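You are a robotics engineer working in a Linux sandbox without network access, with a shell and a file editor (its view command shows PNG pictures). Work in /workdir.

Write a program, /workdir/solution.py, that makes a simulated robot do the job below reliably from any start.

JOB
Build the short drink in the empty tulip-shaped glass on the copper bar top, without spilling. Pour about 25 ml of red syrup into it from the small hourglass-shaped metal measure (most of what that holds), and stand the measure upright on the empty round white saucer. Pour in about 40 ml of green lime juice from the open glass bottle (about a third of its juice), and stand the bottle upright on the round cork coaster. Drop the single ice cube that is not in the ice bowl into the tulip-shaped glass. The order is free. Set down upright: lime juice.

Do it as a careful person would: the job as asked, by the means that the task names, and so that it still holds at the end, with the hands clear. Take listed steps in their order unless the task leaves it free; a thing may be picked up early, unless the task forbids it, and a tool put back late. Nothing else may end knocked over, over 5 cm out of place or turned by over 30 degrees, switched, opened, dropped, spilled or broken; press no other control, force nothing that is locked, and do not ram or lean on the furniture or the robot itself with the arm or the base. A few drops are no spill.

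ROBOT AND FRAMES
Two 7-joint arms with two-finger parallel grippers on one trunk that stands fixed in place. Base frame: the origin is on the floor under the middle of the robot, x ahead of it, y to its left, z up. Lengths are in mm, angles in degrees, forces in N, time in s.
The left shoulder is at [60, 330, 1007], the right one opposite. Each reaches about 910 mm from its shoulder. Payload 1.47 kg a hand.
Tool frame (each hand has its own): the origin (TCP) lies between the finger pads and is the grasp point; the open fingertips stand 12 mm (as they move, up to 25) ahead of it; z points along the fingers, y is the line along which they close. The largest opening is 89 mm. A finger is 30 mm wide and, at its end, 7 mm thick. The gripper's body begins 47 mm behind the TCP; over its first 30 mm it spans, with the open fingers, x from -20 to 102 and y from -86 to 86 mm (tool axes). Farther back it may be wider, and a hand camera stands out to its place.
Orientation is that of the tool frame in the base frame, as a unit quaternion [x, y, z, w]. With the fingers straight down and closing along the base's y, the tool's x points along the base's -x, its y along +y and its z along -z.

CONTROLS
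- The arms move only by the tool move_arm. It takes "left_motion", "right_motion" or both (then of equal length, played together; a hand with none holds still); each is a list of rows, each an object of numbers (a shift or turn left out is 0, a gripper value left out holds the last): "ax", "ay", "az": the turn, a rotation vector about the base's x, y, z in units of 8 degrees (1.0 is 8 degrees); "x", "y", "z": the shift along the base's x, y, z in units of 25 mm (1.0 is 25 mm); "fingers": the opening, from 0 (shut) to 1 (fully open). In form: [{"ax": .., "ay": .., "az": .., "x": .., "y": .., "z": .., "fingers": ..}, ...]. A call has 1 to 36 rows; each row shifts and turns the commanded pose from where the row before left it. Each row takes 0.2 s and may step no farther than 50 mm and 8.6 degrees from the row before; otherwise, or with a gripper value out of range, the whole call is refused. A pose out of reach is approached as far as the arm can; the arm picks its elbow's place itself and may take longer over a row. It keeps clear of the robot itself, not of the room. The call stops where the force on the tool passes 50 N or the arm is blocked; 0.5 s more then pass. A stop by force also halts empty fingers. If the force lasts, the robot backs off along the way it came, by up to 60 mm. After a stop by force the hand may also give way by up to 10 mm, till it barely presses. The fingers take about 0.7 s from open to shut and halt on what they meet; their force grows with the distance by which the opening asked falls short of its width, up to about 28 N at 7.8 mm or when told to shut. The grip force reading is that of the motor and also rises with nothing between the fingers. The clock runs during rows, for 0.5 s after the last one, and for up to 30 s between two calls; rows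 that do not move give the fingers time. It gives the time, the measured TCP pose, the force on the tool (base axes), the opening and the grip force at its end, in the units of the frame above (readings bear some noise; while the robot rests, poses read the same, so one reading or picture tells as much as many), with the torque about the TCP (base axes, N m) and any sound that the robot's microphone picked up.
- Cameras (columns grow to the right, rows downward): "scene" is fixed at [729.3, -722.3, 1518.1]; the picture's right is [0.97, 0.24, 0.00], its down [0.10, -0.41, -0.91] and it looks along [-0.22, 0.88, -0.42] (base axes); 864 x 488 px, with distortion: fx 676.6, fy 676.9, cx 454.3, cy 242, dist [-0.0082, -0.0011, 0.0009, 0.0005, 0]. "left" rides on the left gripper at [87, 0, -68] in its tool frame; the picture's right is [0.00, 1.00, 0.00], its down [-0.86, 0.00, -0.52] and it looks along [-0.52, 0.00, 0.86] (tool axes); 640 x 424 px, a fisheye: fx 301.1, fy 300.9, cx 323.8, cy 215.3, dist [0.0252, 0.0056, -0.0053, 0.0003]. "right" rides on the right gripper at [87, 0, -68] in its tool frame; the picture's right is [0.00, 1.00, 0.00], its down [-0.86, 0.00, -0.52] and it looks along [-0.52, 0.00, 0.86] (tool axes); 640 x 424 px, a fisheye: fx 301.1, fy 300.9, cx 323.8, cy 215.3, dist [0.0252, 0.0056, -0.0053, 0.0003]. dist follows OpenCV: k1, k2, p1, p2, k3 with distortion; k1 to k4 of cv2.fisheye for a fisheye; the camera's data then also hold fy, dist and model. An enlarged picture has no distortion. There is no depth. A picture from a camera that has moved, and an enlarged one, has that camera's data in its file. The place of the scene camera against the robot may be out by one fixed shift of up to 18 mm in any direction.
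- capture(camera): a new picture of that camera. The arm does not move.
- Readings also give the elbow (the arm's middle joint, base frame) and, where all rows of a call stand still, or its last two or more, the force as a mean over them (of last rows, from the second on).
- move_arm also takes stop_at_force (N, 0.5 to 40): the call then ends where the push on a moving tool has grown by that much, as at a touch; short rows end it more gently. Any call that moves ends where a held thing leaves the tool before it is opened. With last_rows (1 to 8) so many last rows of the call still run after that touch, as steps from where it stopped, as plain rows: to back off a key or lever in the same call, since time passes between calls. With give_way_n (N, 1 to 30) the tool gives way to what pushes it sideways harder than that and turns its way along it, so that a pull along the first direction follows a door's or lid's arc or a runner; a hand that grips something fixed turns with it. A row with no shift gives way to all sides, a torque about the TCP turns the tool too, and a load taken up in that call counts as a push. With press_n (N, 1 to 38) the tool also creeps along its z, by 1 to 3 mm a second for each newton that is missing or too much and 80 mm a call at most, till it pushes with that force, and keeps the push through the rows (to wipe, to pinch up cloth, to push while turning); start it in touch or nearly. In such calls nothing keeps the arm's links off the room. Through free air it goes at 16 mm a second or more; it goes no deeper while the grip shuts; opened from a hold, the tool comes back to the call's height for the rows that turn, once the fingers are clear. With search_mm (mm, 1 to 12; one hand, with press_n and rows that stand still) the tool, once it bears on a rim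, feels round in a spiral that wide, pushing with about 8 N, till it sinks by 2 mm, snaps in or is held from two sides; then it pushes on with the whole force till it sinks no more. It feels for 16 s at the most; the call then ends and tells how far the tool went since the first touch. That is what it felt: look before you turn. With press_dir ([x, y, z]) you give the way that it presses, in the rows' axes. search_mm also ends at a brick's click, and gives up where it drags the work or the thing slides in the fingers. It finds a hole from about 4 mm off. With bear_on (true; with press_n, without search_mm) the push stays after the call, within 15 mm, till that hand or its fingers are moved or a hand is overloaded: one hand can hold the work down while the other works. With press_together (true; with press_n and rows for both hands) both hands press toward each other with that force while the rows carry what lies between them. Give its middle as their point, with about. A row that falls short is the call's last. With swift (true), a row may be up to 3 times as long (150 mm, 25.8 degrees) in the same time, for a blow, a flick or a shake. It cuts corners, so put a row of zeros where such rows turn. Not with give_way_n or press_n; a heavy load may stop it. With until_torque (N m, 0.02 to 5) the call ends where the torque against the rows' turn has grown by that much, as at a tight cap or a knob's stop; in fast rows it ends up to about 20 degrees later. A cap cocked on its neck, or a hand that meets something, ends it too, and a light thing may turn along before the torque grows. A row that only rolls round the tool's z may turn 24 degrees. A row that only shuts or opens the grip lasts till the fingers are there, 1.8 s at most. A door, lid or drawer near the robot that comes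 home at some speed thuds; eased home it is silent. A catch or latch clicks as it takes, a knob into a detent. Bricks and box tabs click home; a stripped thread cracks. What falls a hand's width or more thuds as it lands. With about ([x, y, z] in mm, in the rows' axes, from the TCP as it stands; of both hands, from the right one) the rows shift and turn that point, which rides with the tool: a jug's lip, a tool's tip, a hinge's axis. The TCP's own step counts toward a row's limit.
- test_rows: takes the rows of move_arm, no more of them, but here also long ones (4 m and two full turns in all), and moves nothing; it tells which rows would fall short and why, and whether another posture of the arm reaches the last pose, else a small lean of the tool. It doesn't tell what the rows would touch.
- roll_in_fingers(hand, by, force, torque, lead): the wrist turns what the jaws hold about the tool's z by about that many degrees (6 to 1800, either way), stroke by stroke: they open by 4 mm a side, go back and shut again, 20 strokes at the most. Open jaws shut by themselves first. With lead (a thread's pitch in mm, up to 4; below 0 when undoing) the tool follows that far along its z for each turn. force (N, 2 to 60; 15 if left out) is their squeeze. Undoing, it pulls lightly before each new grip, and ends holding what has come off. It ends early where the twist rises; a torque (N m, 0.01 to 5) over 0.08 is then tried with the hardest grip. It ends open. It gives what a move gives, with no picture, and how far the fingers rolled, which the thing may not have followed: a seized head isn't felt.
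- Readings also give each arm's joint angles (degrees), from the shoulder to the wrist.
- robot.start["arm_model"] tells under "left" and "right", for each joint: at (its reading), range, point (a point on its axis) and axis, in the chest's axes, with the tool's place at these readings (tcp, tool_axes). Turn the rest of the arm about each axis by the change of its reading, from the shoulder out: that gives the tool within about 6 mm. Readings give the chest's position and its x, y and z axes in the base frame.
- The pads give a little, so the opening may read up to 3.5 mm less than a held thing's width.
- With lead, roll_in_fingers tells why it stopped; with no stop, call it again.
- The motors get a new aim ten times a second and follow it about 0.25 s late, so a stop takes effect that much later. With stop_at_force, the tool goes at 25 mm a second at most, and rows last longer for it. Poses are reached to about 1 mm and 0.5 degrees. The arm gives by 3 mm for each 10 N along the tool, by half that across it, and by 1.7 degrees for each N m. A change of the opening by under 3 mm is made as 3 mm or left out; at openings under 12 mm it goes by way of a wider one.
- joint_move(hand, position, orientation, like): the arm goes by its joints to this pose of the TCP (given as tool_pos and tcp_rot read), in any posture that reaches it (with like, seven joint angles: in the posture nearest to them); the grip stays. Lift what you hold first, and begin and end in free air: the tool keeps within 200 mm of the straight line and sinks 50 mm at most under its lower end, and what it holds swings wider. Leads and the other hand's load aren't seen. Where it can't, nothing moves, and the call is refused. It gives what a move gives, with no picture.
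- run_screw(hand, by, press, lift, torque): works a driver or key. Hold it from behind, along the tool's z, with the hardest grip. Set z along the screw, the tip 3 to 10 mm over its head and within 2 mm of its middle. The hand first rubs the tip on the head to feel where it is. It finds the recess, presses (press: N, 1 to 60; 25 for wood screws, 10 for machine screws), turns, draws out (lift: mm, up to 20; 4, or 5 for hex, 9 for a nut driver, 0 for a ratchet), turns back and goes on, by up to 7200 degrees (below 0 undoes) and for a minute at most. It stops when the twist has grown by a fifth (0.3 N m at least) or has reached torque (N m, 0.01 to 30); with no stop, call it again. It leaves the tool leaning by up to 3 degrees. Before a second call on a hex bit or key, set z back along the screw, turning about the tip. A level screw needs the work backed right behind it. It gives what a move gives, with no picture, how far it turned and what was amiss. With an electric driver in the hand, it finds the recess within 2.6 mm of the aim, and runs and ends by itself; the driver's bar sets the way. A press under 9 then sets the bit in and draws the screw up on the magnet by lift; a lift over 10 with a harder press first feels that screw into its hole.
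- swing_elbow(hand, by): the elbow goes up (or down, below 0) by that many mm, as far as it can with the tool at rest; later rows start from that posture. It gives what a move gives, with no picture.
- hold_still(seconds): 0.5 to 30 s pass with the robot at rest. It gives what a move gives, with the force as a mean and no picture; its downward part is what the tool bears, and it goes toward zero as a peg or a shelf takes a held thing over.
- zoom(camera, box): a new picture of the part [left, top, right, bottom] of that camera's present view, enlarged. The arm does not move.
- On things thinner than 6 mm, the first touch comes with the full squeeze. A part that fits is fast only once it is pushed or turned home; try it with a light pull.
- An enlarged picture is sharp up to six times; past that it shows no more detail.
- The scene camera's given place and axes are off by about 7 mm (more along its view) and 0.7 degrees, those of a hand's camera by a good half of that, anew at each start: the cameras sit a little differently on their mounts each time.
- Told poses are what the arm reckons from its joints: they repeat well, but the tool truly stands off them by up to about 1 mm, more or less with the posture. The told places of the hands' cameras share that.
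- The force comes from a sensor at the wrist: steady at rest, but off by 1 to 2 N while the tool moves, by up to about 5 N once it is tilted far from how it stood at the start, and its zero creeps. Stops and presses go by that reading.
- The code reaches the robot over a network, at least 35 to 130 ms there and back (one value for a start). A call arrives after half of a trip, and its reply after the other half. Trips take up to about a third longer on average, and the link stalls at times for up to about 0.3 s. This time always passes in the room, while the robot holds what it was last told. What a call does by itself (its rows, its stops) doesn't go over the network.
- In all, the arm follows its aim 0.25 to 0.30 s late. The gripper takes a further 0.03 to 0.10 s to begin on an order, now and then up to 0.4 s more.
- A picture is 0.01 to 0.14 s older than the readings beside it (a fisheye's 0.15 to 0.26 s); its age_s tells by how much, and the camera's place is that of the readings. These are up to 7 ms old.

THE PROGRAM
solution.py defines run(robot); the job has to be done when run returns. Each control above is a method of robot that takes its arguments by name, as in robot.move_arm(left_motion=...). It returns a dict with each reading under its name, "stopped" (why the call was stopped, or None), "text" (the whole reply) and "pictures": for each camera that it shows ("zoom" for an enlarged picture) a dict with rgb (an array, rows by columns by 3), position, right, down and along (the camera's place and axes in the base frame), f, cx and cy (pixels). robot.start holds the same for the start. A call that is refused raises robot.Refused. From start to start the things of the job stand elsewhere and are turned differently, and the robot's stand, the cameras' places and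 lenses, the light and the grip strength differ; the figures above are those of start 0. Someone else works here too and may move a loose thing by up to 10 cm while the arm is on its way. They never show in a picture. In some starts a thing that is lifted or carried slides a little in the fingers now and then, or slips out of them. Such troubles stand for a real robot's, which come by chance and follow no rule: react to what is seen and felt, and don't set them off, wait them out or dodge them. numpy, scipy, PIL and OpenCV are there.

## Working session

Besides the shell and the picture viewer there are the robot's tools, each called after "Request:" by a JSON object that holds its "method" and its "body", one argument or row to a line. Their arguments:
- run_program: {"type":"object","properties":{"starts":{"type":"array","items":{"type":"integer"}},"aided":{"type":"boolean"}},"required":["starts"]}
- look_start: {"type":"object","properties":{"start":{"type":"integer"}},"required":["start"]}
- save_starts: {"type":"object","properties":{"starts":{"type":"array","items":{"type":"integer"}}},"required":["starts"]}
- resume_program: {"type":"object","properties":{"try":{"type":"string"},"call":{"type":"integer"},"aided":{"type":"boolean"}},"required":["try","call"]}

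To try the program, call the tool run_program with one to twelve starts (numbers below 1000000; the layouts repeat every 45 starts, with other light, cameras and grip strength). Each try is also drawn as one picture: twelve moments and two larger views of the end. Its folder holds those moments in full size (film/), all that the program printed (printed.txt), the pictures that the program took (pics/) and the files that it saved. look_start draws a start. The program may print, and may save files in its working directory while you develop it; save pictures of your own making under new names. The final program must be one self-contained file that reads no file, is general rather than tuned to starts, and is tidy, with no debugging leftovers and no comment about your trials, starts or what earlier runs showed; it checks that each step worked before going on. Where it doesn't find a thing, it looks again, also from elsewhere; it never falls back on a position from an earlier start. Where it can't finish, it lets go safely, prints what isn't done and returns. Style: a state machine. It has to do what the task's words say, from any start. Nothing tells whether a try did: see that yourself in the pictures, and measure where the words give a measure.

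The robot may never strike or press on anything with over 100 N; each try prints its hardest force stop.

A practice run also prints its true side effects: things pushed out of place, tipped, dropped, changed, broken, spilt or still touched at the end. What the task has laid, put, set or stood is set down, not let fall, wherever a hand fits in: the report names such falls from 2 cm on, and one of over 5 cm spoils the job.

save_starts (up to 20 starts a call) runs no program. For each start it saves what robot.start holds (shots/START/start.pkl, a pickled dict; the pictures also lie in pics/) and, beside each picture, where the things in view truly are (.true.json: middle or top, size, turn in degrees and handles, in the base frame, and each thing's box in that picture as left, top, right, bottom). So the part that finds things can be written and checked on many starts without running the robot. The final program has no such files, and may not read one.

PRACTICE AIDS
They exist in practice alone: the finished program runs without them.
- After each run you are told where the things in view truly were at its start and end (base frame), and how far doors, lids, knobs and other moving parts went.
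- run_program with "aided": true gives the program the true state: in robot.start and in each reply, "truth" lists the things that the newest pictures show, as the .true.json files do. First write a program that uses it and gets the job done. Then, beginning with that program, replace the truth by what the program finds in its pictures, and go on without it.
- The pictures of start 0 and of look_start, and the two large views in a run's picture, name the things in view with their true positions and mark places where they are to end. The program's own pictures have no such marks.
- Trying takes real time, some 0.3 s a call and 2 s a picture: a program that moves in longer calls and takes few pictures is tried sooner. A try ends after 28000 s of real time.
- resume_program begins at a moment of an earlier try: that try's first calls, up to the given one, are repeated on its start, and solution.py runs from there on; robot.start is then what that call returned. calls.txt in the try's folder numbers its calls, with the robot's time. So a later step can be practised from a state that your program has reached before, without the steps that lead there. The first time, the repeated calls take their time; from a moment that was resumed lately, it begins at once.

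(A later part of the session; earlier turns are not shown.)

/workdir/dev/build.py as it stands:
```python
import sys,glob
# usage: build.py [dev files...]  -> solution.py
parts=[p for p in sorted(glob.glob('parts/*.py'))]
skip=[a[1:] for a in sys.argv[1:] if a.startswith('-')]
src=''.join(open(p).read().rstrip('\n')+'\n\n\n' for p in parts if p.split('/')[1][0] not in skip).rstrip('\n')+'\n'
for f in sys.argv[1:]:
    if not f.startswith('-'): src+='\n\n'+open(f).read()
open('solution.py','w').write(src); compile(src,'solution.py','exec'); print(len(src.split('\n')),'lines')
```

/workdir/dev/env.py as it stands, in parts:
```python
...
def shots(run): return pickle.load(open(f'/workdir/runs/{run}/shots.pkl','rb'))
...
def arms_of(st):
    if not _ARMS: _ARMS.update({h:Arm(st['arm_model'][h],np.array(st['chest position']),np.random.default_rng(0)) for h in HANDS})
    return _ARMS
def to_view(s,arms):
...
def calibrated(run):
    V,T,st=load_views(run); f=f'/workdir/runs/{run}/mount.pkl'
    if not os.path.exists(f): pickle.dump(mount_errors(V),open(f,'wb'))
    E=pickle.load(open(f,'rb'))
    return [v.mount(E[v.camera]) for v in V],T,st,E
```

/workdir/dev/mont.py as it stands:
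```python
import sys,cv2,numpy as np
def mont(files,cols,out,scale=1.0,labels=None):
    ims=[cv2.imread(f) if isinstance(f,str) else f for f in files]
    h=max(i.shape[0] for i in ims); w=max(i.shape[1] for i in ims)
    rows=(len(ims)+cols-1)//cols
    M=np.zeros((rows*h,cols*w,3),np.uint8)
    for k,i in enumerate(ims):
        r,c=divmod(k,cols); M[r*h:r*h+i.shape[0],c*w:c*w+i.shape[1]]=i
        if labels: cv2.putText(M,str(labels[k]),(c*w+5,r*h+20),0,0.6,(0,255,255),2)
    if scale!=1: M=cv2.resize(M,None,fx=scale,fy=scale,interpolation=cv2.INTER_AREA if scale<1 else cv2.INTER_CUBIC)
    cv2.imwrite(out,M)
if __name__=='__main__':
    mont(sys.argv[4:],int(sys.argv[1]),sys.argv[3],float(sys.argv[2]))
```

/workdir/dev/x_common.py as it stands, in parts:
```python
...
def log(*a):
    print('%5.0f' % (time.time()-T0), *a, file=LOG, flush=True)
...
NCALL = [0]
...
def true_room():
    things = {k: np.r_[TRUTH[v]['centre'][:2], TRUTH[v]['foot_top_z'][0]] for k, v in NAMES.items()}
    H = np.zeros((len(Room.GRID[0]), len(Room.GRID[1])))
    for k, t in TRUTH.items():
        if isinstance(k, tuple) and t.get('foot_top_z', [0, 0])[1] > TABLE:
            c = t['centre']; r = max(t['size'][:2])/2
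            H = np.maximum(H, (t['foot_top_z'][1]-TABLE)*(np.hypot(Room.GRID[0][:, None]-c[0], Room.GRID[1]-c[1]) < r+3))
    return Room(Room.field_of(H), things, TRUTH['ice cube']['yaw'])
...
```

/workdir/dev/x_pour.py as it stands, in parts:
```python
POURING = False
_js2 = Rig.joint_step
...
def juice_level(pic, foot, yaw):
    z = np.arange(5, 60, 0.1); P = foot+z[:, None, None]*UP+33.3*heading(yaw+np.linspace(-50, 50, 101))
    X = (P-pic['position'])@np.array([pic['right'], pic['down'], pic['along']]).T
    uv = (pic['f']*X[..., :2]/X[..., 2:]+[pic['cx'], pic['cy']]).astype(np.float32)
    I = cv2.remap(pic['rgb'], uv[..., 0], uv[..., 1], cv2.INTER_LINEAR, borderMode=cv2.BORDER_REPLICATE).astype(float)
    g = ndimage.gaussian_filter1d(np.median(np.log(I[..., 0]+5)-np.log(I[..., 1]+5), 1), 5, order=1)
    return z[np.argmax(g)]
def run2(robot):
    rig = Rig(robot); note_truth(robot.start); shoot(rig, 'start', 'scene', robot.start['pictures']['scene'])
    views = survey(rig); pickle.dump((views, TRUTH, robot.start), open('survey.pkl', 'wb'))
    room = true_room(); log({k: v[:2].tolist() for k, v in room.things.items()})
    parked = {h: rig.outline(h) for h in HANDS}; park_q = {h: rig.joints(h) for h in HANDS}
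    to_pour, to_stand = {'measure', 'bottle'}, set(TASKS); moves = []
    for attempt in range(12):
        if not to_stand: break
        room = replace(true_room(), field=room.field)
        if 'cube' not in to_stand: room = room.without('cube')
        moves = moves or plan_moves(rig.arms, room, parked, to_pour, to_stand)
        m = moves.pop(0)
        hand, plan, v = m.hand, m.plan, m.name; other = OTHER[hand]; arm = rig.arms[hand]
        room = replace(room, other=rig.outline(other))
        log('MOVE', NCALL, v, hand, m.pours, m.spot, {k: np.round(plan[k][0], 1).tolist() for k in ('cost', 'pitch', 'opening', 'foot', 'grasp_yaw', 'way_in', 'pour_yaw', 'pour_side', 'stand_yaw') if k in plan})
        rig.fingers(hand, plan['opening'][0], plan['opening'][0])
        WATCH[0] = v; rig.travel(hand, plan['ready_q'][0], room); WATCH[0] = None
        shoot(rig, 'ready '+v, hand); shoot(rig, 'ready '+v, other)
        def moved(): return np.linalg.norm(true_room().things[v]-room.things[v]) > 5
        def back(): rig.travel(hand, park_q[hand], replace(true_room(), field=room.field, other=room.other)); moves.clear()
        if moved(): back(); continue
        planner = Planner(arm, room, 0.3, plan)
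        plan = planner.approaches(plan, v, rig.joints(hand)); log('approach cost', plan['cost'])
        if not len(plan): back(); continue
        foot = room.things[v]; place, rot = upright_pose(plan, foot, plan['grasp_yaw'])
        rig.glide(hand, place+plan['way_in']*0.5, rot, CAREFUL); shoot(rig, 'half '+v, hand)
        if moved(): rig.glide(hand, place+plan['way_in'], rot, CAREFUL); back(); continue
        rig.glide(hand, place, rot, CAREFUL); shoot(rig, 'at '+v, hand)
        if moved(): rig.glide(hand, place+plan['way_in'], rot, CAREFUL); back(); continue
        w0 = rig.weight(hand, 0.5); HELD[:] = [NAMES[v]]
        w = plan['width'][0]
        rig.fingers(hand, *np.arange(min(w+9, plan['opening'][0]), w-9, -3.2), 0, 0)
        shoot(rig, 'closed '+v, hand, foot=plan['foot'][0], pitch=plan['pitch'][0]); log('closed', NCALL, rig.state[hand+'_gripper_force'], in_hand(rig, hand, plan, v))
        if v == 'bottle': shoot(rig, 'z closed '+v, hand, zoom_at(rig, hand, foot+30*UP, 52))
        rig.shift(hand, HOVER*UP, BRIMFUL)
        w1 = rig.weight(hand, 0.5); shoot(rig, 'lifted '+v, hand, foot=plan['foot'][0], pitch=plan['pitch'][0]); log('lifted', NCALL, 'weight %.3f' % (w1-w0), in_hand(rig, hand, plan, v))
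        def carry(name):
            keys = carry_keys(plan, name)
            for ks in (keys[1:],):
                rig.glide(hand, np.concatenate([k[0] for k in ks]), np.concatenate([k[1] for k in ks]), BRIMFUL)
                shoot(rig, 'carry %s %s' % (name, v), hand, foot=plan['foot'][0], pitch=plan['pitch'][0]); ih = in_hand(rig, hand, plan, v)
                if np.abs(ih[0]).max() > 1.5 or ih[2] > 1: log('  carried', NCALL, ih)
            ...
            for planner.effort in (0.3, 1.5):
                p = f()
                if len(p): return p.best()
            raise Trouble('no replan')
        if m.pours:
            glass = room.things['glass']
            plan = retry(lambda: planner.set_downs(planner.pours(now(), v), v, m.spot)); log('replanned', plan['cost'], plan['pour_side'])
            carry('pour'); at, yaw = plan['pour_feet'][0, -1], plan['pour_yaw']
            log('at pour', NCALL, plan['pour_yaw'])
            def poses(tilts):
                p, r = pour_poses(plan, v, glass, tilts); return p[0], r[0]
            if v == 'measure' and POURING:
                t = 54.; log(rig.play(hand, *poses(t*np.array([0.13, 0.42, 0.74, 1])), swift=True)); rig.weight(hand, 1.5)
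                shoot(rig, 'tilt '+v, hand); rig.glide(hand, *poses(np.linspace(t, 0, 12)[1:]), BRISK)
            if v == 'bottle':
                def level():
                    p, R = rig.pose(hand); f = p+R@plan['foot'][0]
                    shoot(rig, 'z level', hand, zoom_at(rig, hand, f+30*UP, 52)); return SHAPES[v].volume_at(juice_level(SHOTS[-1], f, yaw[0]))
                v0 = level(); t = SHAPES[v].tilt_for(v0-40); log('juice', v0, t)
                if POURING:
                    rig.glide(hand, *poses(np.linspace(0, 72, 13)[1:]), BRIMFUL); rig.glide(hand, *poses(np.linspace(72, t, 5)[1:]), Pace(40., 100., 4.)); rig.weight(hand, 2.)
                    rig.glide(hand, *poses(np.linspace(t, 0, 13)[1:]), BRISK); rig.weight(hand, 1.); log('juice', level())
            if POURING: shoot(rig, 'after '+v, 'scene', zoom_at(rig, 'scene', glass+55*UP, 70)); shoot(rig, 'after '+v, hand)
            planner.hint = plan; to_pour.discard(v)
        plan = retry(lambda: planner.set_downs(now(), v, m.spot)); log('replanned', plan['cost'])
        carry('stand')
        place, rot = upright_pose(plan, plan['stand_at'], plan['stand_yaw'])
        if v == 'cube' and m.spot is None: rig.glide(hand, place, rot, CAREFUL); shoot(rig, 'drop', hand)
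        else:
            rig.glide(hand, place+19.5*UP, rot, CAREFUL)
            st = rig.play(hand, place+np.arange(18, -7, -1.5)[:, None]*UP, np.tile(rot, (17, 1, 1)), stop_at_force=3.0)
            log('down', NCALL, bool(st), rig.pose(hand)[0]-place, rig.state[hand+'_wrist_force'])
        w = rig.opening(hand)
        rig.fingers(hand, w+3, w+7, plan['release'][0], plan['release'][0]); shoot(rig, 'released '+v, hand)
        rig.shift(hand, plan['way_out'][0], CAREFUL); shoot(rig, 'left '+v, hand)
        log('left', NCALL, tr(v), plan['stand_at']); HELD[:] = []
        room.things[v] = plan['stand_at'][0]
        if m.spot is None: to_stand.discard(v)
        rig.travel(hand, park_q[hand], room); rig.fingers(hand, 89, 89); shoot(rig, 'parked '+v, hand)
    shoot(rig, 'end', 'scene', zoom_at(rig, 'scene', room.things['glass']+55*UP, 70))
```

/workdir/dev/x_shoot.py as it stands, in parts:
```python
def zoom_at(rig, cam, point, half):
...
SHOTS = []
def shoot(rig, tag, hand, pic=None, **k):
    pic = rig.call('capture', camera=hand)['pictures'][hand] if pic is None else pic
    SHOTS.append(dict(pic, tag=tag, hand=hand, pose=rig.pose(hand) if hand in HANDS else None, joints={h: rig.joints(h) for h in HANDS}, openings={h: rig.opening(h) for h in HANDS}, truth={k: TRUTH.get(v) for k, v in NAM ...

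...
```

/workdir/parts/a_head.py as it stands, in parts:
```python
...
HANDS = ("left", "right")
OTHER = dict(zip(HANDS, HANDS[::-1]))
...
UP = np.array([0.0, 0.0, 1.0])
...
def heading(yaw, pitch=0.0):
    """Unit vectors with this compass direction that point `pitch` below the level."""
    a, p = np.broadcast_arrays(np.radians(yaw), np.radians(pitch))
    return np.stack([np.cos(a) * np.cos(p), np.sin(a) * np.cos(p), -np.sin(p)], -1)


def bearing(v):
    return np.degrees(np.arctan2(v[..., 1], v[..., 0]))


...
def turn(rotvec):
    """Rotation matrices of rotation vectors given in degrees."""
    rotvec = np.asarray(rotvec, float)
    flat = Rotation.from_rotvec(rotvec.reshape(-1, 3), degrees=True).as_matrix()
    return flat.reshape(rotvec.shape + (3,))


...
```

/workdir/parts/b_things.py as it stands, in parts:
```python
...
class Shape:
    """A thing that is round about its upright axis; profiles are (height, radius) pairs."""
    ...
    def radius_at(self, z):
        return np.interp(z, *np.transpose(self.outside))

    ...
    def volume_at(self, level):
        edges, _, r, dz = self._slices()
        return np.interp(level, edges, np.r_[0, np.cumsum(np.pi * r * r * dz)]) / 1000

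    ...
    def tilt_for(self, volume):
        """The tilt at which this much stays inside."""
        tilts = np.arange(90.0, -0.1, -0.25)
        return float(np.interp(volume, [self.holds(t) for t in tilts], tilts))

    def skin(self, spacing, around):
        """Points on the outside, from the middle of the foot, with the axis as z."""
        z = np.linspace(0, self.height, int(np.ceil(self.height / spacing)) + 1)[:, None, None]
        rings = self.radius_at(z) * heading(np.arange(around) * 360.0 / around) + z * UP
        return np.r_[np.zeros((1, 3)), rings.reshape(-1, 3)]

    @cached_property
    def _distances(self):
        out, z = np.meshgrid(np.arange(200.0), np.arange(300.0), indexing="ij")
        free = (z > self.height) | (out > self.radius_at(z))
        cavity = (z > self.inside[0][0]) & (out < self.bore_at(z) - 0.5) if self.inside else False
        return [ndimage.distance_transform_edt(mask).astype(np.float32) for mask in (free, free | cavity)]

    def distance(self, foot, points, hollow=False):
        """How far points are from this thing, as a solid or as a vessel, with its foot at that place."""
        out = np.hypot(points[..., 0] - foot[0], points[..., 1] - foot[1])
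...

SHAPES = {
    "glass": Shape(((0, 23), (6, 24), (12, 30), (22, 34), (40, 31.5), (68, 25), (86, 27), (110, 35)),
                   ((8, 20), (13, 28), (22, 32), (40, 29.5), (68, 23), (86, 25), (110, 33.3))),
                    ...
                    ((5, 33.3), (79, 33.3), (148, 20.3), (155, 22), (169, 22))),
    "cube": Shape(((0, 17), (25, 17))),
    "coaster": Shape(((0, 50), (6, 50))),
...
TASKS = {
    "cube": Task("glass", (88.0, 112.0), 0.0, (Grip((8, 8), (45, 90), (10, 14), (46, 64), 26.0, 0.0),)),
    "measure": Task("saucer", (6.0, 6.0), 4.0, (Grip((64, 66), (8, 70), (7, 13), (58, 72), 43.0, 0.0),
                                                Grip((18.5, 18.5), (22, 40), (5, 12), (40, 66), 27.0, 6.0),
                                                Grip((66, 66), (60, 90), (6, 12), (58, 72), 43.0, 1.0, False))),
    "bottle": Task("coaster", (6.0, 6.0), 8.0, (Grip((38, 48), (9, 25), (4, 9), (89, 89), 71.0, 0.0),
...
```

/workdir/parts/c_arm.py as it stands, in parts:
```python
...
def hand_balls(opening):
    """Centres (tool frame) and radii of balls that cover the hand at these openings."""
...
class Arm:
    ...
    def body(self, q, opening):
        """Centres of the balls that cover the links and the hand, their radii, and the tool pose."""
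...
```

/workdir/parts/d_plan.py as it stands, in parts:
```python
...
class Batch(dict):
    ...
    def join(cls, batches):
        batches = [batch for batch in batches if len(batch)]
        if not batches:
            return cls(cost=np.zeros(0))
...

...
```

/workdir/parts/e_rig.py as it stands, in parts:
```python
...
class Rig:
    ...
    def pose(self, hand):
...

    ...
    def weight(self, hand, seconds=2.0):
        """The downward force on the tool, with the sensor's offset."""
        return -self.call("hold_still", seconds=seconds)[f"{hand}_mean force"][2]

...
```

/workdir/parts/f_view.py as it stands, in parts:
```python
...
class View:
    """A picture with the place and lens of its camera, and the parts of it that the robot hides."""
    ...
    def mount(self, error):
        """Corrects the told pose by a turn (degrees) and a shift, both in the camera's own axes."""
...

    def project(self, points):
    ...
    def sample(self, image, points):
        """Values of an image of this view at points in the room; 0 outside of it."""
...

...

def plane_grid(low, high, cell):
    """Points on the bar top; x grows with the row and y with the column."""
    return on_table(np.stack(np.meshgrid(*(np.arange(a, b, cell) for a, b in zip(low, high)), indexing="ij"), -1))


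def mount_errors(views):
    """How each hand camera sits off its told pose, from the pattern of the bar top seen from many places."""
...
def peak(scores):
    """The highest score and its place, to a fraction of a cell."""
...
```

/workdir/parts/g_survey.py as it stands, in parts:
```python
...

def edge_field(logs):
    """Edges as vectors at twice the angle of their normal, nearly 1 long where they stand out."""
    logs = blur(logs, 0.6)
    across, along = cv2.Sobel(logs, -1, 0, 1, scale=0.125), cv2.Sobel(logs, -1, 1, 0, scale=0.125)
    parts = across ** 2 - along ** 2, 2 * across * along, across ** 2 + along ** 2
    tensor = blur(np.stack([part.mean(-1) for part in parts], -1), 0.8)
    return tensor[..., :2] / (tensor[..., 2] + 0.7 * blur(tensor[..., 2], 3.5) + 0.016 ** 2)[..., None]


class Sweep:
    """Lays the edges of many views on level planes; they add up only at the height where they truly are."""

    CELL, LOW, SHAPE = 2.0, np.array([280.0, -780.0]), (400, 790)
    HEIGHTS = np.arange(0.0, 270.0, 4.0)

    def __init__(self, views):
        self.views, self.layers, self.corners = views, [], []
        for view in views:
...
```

```bash
cd /workdir; python3 - <<'EOF'
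p='parts/b_things.py'; s=open(p).read()
s=s.replace('''    @cached_property
    def _distances(self):''','''    def lines(self, eye):
        """Points and directions of the lines that it shows to an eye: its rim, its foot and its two sides."""
        points, directions = [], []
        for z, radius in (self.outside[-1], self.outside[0]):
            angles = np.linspace(0, 360, int(2.5 * radius), endpoint=False)
            points.append(radius * heading(angles) + z * UP)
            directions.append(heading(angles + 90.0))
        z = np.arange(2.0, self.height - 1.0, 3.0)
        radius, slope = self.radius_at(z), self.radius_at(z + 0.5) - self.radius_at(z - 0.5)
        cosine = (radius + slope * (eye[2] - z)) / np.hypot(*eye[:2])
        z, radius, slope, cosine = (values[np.abs(cosine) < 0.9, None] for values in (z, radius, slope, cosine))
        for side in (-1, 1):
            out = heading(bearing(eye) + side * np.degrees(np.arccos(cosine[:, 0])))
            points.append(radius * out + z * UP)
            directions.append(slope * out + UP)
        return np.concatenate(points), np.concatenate(directions)

    @cached_property
    def _distances(self):''')
s=s.replace('''SHAPES = {
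''','''class Cube(Shape):
    """A cube, which counts as round where only the room that it takes matters."""

    def lines(self, eye):
        half, steps = self.height / 2, np.linspace(-0.8, 0.8, 12)[:, None]
        points, directions = [], []
        for a, b in itertools.combinations(np.r_[np.eye(3), -np.eye(3)], 2):
            if a @ b == 0 and max((eye - half * UP) @ a, (eye - half * UP) @ b) > half:
                points.append(half * (UP + a + b + steps * np.cross(a, b)))
                directions.append(np.tile(np.cross(a, b), (len(steps), 1)))
        return np.concatenate(points), np.concatenate(directions)


SHAPES = {
''').replace('"cube": Shape(((0, 17), (25, 17)))','"cube": Cube(((0, 17), (25, 17)))')
open(p,'w').write(s)
p='parts/g_survey.py'; s=open(p).read()
a=s.index('def edge_field'); b=s.index('class Sweep'); ef=s[a:b]; open(p,'w').write(s[:a]+s[b:])
p='parts/f_view.py'; s=open(p).read()
s=s.replace('def plane_grid',ef+'def plane_grid')
s+='''

def outline_match(view, name, feet, rots):
    """How well a picture shows the lines of a thing in each of these nearby poses, and what share of them is in sight."""
    foot, rot = feet[len(feet) // 2], rots[len(rots) // 2]
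    points, directions = SHAPES[name].lines((view.position - foot) @ rot)
    spots = foot + points @ rot.T
    run = view.project(spots + 0.1 * directions @ rot.T) - view.project(spots)
    twice = 2 * np.arctan2(-run[:, 1], run[:, 0])
    shrink = min(1.0, FINE * np.linalg.norm(spots.mean(0) - view.position) / view.focal[0])
    edges = cv2.resize(edge_field(cv2.resize(view.logs, None, fx=shrink, fy=shrink, interpolation=cv2.INTER_AREA)),
                       view.clear.shape[::-1])
    seen = view.sample(view.clear, spots[None])[0] > 0.99
    if not seen.any():
        return np.zeros(len(feet)), 0.0
    found = view.sample(edges, feet[:, None] + points[seen] @ np.swapaxes(rots, 1, 2))
    return (found[..., 0] * np.cos(twice[seen]) + found[..., 1] * np.sin(twice[seen])).mean(1), seen.mean()


def fit_pose(views, name, pose_of, spans):
    """The parameters, within these (reach, step) spans, of the pose that the pictures show best, and its match."""
    axes = [step * np.arange(-round(reach / step), round(reach / step) + 1) for reach, step in spans]
    grid = np.stack(np.meshgrid(*axes, indexing="ij"), -1)
    matches, shares = zip(*(outline_match(view, name, *pose_of(grid.reshape(-1, len(spans)))) for view in views))
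    match, index = peak((np.dot(shares, matches) / max(sum(shares), 0.3)).reshape(grid.shape[:-1]))
    return grid.reshape(-1, len(spans))[0] + index * [step for _, step in spans], match


def fit_standing(views, name, foot, yaw=0.0, reach=9.0, yaw_reach=12.0):
    """The foot and the turn of a thing that stands near this place, and how well the pictures show it there."""
    def pose_of(x):
        return foot + x * [1.0, 1.0, 0.0], turn((yaw + x[:, 2:]) * UP)

    x, match = fit_pose(views, name, pose_of, [(reach, 1.0), (reach, 1.0), (yaw_reach * (name == "cube"), 3.0)])
    return foot + x * [1.0, 1.0, 0.0], yaw + x[2], match
FINE = 1.2
'''
open(p,'w').write(s)
EOF
cat > /tmp/v.py <<'EOF'
exec(open('/workdir/dev/env.py').read())
R={}
for run in sys.argv[1:]:
    V,T,st,E=calibrated(run); arms=arms_of(st)
    for s in shots(run):
        w=s['tag'].split()
        if s['hand']=='scene' or w[0] not in('ready','half','at','watch','released','left'): continue
        n=w[-1] if w[0]!='watch' else ('glass' if w[1]=='pour' else TASKS[w[2]].stand)
        t=s['truth'][n]; foot=np.r_[t['centre'][:2],t['foot_top_z'][0]]
        far=np.linalg.norm(s['position']-foot)>380
        if (far and w[0]=='ready') or (n=='cube' and w[0] in('released','left')): continue
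        v=to_view(s,arms).mount(E[s['hand']])
        f,y,m=fit_standing([v],n,foot+[3,-3,0],t['yaw']+5); sh=outline_match(v,n,foot[None],np.eye(3)[None])[1]
        null=max(fit_standing([v],n,foot+r*heading(a),t['yaw'])[2] for r,a in ((22,0),(22,90),(22,200),(40,300),(60,130)))
        R.setdefault((w[0],n),[]).append('%.0f,%.0f%s m%.0f/%.0f s%.0f'%(*(f-foot)[:2],' y%.0f'%(y-t['yaw']) if n=='cube' else '',m*100,null*100,sh*100))
for k,v in sorted(R.items()): print(k,' | '.join(v))
EOF
export OMP_NUM_THREADS=1 OPENBLAS_NUM_THREADS=1; time python3 /tmp/v.py 029_start{6,7,8,9,10,11}
```

```text
('at', 'bottle') 2,-1 m31/28 s47 | 3,0 m27/28 s43 | 1,1 m31/25 s64 | 3,-2 m34/31 s40
('at', 'cube') -1,-1 y1 m64/29 s100 | 2,2 y1 m63/29 s100 | 1,-0 y1 m70/29 s100
('at', 'measure') -2,0 m28/17 s99 | -2,2 m30/24 s97 | 2,-1 m36/18 s100 | 2,-0 m39/17 s84 | -3,0 m31/19 s100 | 2,-1 m35/14 s97
('half', 'bottle') 1,-3 m42/25 s74 | 5,-0 m37/28 s90 | 1,1 m36/21 s89 | 1,-2 m47/27 s92
('half', 'cube') -2,-1 y1 m73/37 s100 | 1,2 y1 m64/21 s100 | -0,0 y1 m62/24 s100
('half', 'measure') -2,0 m41/15 s100 | -1,2 m30/17 s100 | 1,-2 m29/14 s100 | 1,-0 m41/9 s100 | -2,0 m27/16 s100 | 2,-0 m33/9 s100
('left', 'bottle') 2,-2 m40/33 s100 | 9,-3 m33/33 s100 | 0,2 m35/23 s100 | -2,-1 m39/15 s67
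('left', 'measure') 2,-1 m27/12 s100 | 0,-1 m32/19 s85 | -0,-1 m30/14 s100
('ready', 'bottle') 2,-1 m40/27 s74 | 2,-1 m36/25 s100 | 2,1 m42/18 s100 | 0,-1 m35/24 s100
('ready', 'cube') -2,-1 y1 m71/31 s100 | 1,2 y0 m71/25 s100 | 1,0 y-1 m55/33 s100
('ready', 'measure') -2,-1 m32/12 s100 | -1,2 m37/14 s100 | 1,-2 m33/12 s100 | 1,-0 m48/8 s100 | -3,-3 m32/15 s100 | 2,-1 m43/9 s100
('released', 'bottle') -1,-3 m29/31 s44 | 8,-1 m23/25 s47 | -0,1 m30/28 s65 | -2,-1 m33/19 s42
('released', 'measure') 0,-3 m27/16 s98 | 1,-1 m33/17 s84 | -1,-2 m35/14 s97
('watch', 'coaster') -4,-6 m13/15 s65 | -3,-3 m46/21 s100 | -3,5 m37/18 s100 | -0,-5 m40/12 s100
('watch', 'glass') -1,-3 m28/12 s100 | -2,-4 m32/9 s100 | -2,-4 m38/13 s86 | -2,-1 m39/10 s97 | -0,-4 m29/9 s100 | -2,-2 m35/14 s100 | -2,-1 m42/14 s88 | -3,4 m38/12 s94 | -3,-3 m26/16 s100 | 0,-4 m30/20 s100 | 1,-4 m30/10 s100 | -1,-0 m36/8 s91
('watch', 'saucer') -2,-4 m47/14 s100 | -2,-6 m50/11 s100 | -1,-5 m48/12 s100 | -3,-3 m46/13 s87 | -4,-5 m49/14 s100 | -1,-6 m49/10 s100
real	0m22.386s
user	0m20.290s
sys	0m2.033s
```

```bash
cd /workdir; cat > /tmp/v.py <<'EOF'
exec(open('/workdir/dev/env.py').read())
ims=[];L=[]
for run,tags in (('029_start7',('ready bottle','closed bottle','carry pour bottle')),('019_start4',('ready bottle','lifted bottle','carry stand bottle'))):
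    V,T,st,E=calibrated(run); arms=arms_of(st)
    for tag in tags:
        s=[s for s in shots(run) if s['tag']==tag][0 if 'ready' in tag else -1]; v=to_view(s,arms).mount(E[s['hand']]); t=s['truth']['bottle']
        foot=np.array(t['centre'])-84.5*UP; p,_=SHAPES['bottle'].lines(v.position-foot)
        im=cv2.resize(s['rgb'][...,::-1],None,fx=1.5,fy=1.5,interpolation=cv2.INTER_CUBIC)
        for u in v.project(foot+p)[::2]*1.5+0.25: cv2.circle(im,(int(u[0]),int(u[1])),1,(255,255,0),-1)
        ims.append(im[:,180:780]); L.append(tag+' tilt %d'%t['tilt'])
mont(ims,3,'view/a.png',1,L)
EOF
export OMP_NUM_THREADS=1 OPENBLAS_NUM_THREADS=1; python3 /tmp/v.py
```

```text
Traceback (most recent call last):
  File "/tmp/v.py", line 6, in <module>
    s=[s for s in shots(run) if s['tag']==tag][0 if 'ready' in tag else -1]; v=to_view(s,arms).mount(E[s['hand']]); t=s['truth']['bottle']
      ~~~~~~~~~~~~~~~~~~~~~~~~~~~~~~~~~~~~~~~~^^^^^^^^^^^^^^^^^^^^^^^^^^^^^
IndexError: list index out of range
```

View /workdir/view/a.png

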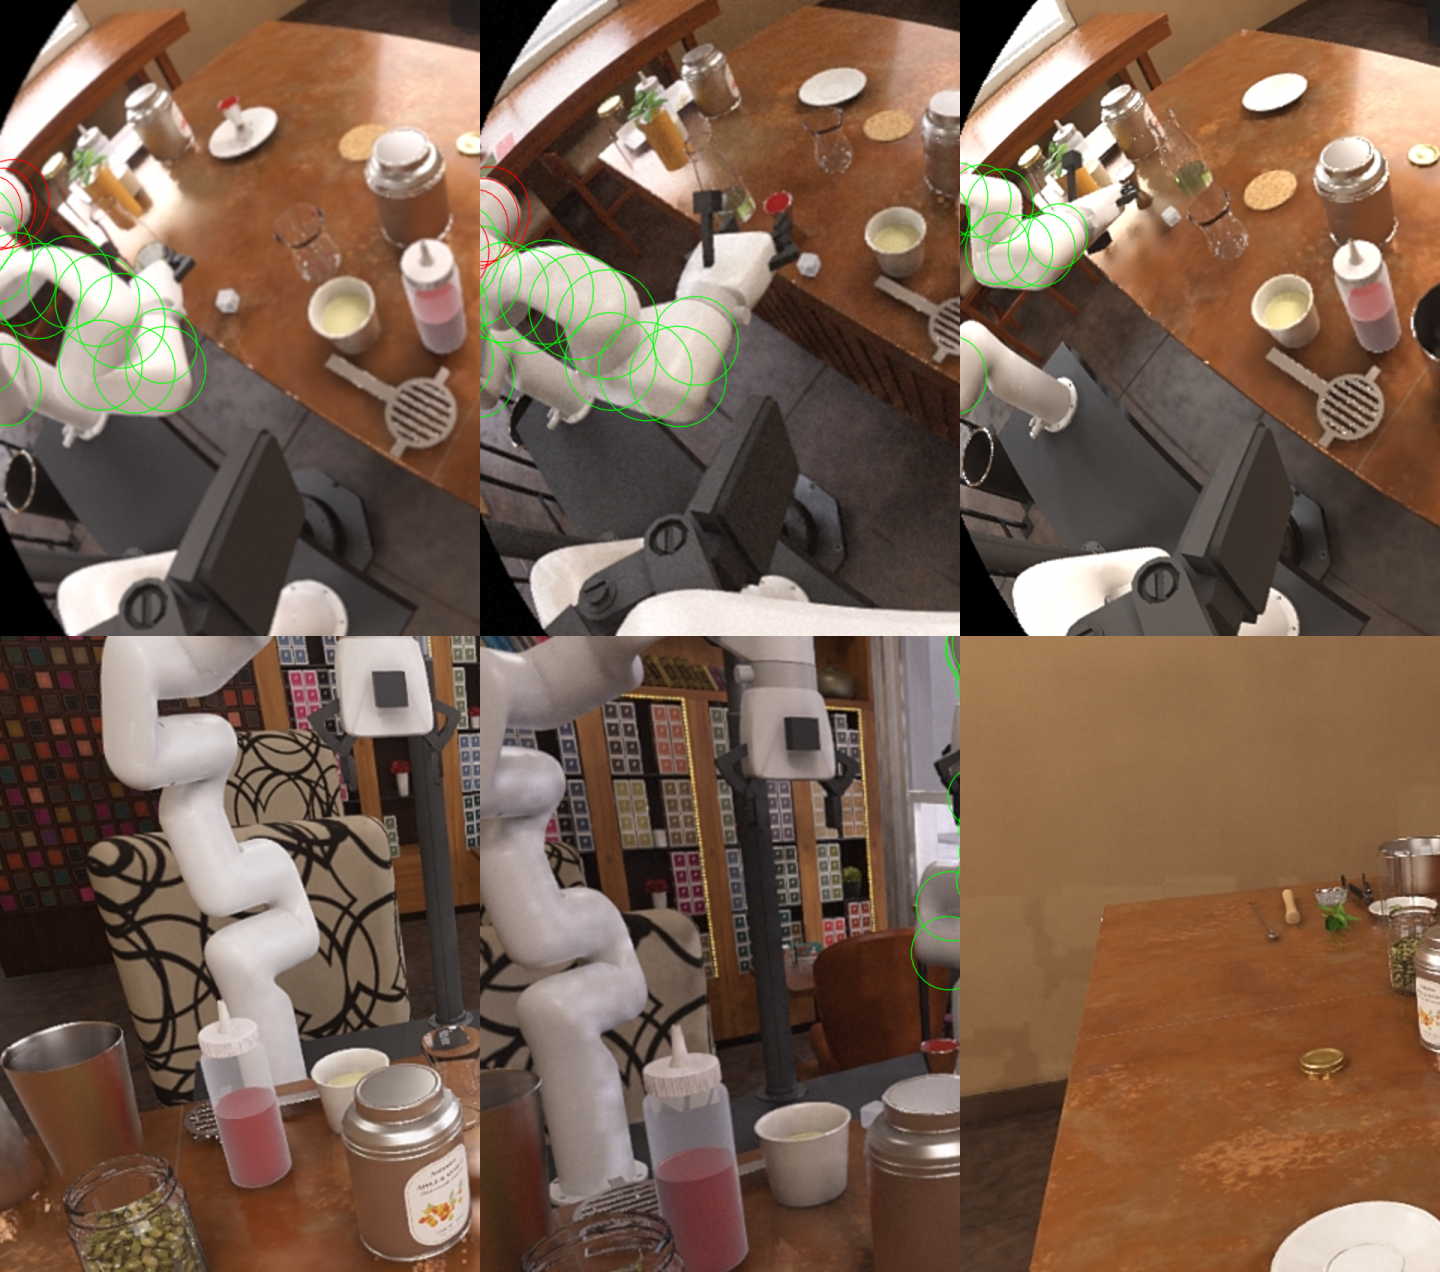

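```bash
cd /workdir; sed -i "s/019_start4/019_start5/" /tmp/v.py; export OMP_NUM_THREADS=1 OPENBLAS_NUM_THREADS=1; python3 /tmp/v.py && echo ok
```

```text
ok
```

View /workdir/view/a.png

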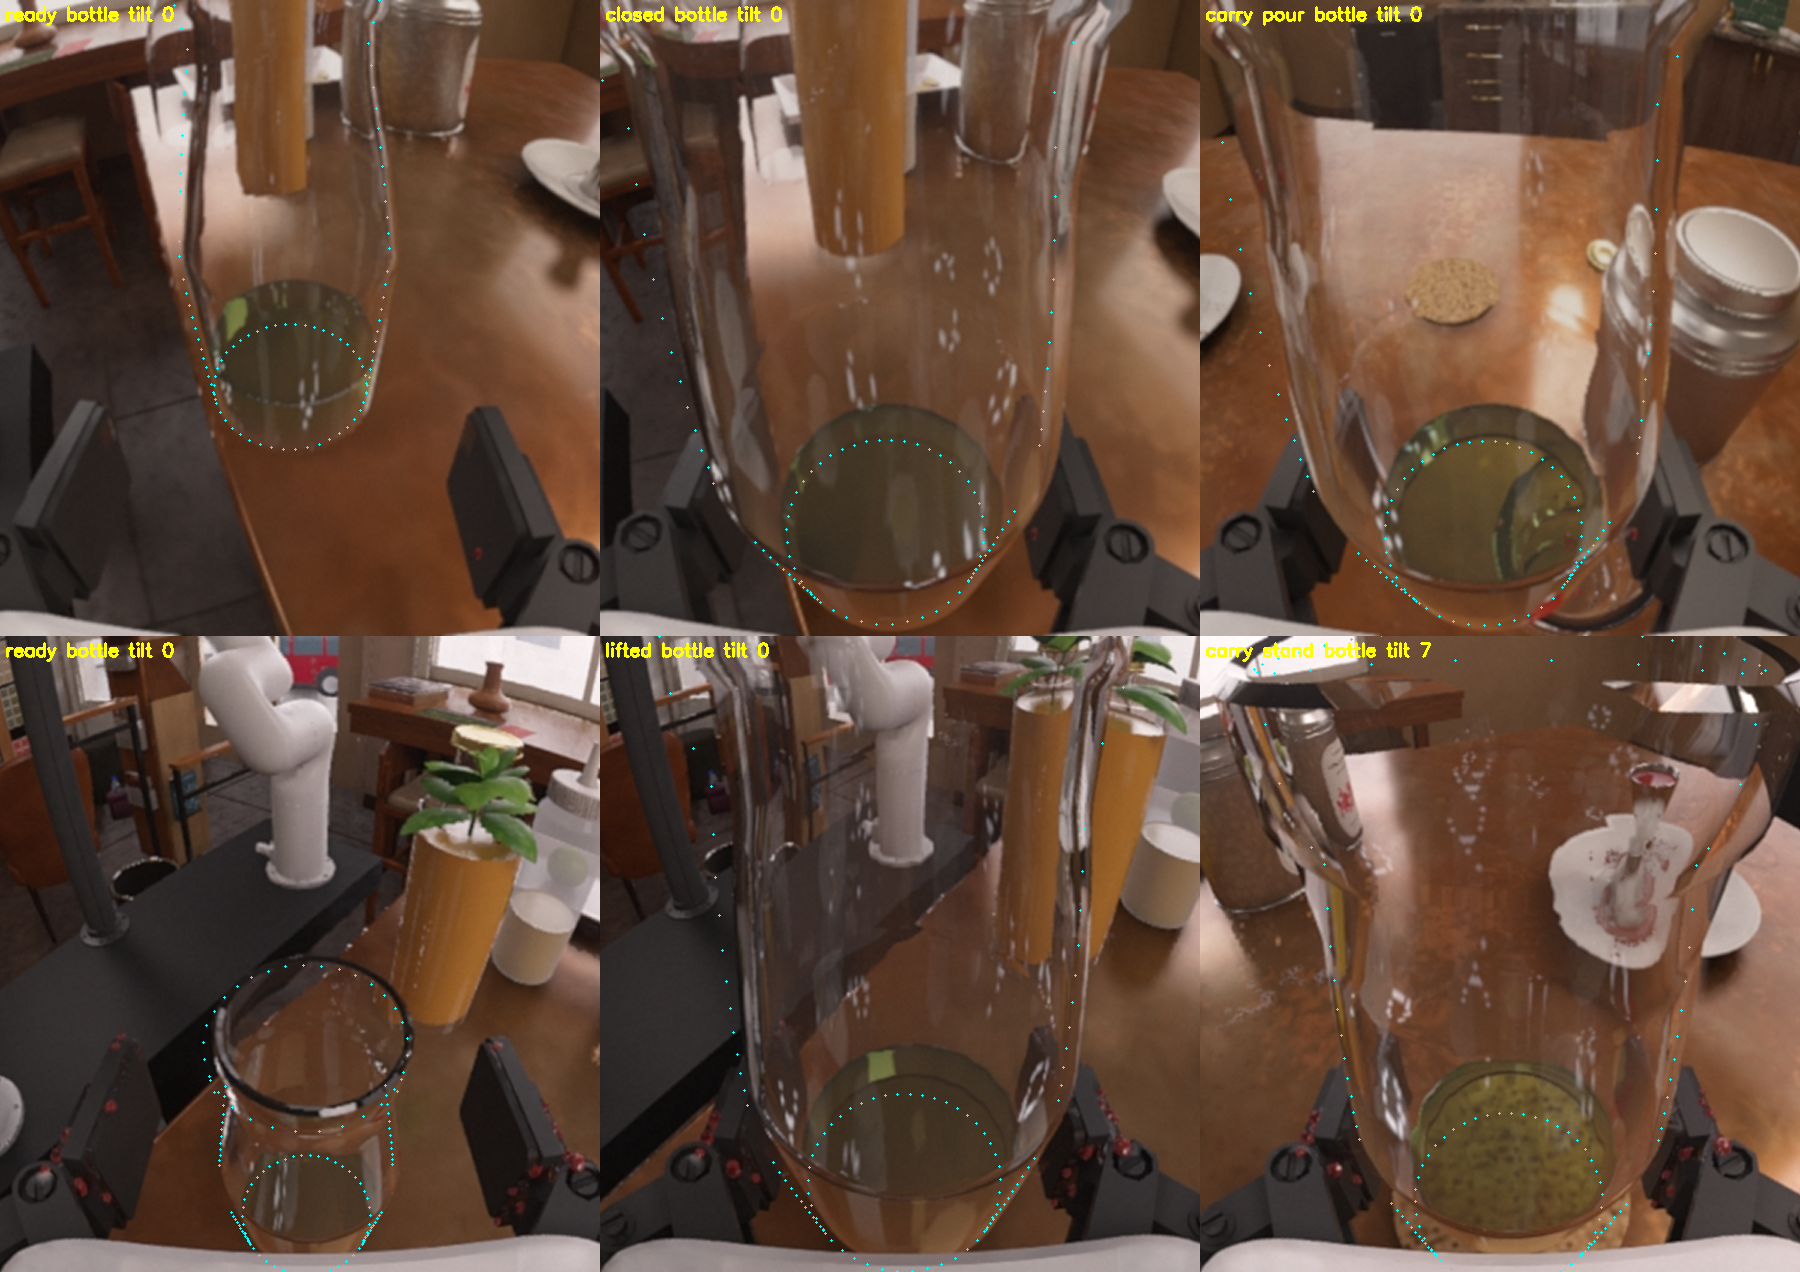

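```bash
cd /workdir; python3 - <<'EOF'
p='dev/x_pour.py'; s=open(p).read()
s=s.replace("POURING = False","POURING = True")
s=s.replace("            log('at pour', NCALL, plan['pour_yaw'])\n","            log('at pour', NCALL, plan['pour_yaw']); shoot(rig, 'glass before '+v, other, zoom_at(rig, other, glass+55*UP, 75))\n")
s=s.replace("            if POURING: shoot(rig, 'after '+v, 'scene', zoom_at(rig, 'scene', glass+55*UP, 70)); shoot(rig, 'after '+v, hand)\n",
"            if POURING: rig.weight(hand, 1.5); shoot(rig, 'glass after '+v, other, zoom_at(rig, other, glass+55*UP, 75)); shoot(rig, 'after '+v, 'scene', zoom_at(rig, 'scene', glass+55*UP, 70)); shoot(rig, 'after '+v, hand)\n")
s=s.replace("""                    p, R = rig.pose(hand); f = p+R@plan['foot'][0]
                    shoot(rig, 'z level', hand, zoom_at(rig, hand, f+30*UP, 52)); return SHAPES[v].volume_at(juice_level(SHOTS[-1], f, yaw[0]))
                v0 = level(); t = SHAPES[v].tilt_for(v0-40); log('juice', v0, t)""","""                    p, R = rig.pose(hand); f = p+R@plan['foot'][0]
                    shoot(rig, 'z level', hand, zoom_at(rig, hand, f+30*UP, 52)); return SHAPES[v].volume_at(juice_level(cal(SHOTS[-1]), f, yaw[0]))
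                v0 = level(); t = SHAPES[v].tilt_for(standing-40); log('juice', standing, v0, t)""")
s=s.replace("""        if v == 'bottle': shoot(rig, 'z closed '+v, hand, zoom_at(rig, hand, foot+30*UP, 52))""","""        if v == 'bottle': shoot(rig, 'z closed '+v, hand, zoom_at(rig, hand, foot+30*UP, 52)); standing = SHAPES[v].volume_at(juice_level(cal(SHOTS[-1]), foot, plan['grasp_yaw'][0]))""")
s=s.replace("""    room = true_room(); log(""","""    def to_view(s):
        p, R = s['pose']; hb, hr = hand_balls(89.); c, r, _, _ = rig.arms[OTHER[s['hand']]].body(s['joints'][OTHER[s['hand']]], 89.)
        return View(s, s['hand'], np.r_[np.c_[p+hb@R.T, hr+2][2:], np.c_[c, r]])
    E = mount_errors([to_view(s) for s in views]); pickle.dump(E, open('mount.pkl', 'wb'))
    def cal(s):
        v = to_view(s).mount(E[s['hand']]); return dict(s, position=v.position, right=v.axes[0], down=v.axes[1], along=v.axes[2])
    room = true_room(); log(""")
s=s.replace("""        shoot(rig, 'ready '+v, hand); shoot(rig, 'ready '+v, other)""","""        shoot(rig, 'ready '+v, hand); shoot(rig, 'watch ready '+v, other, zoom_at(rig, other, room.things[v]+50*UP, 150))
        if v == 'bottle': shoot(rig, 'z ready '+v, hand, zoom_at(rig, hand, room.things[v]+30*UP, 55))""")
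s=s.replace("""    shoot(rig, 'end', 'scene', zoom_at(rig, 'scene', room.things['glass']+55*UP, 70))""","""    for h in ('scene',)+HANDS: shoot(rig, 'end', h, zoom_at(rig, h, room.things['glass']+55*UP, 75))""")
s=s.replace("WATCH[0] = v;","")
open(p,'w').write(s)
EOF
python3 dev/build.py dev/x_common.py dev/x_shoot.py dev/x_pour.py
```

```text
Traceback (most recent call last):
  File "/workdir/dev/build.py", line 8, in <module>
    open('solution.py','w').write(src); compile(src,'solution.py','exec'); print(len(src.split('\n')),'lines')
                                        ~~~~~~~^^^^^^^^^^^^^^^^^^^^^^^^^^
  File "solution.py", line 1344
    rig.travel(hand, plan['ready_q'][0], room); WATCH[0] = None
IndentationError: unexpected indent
```

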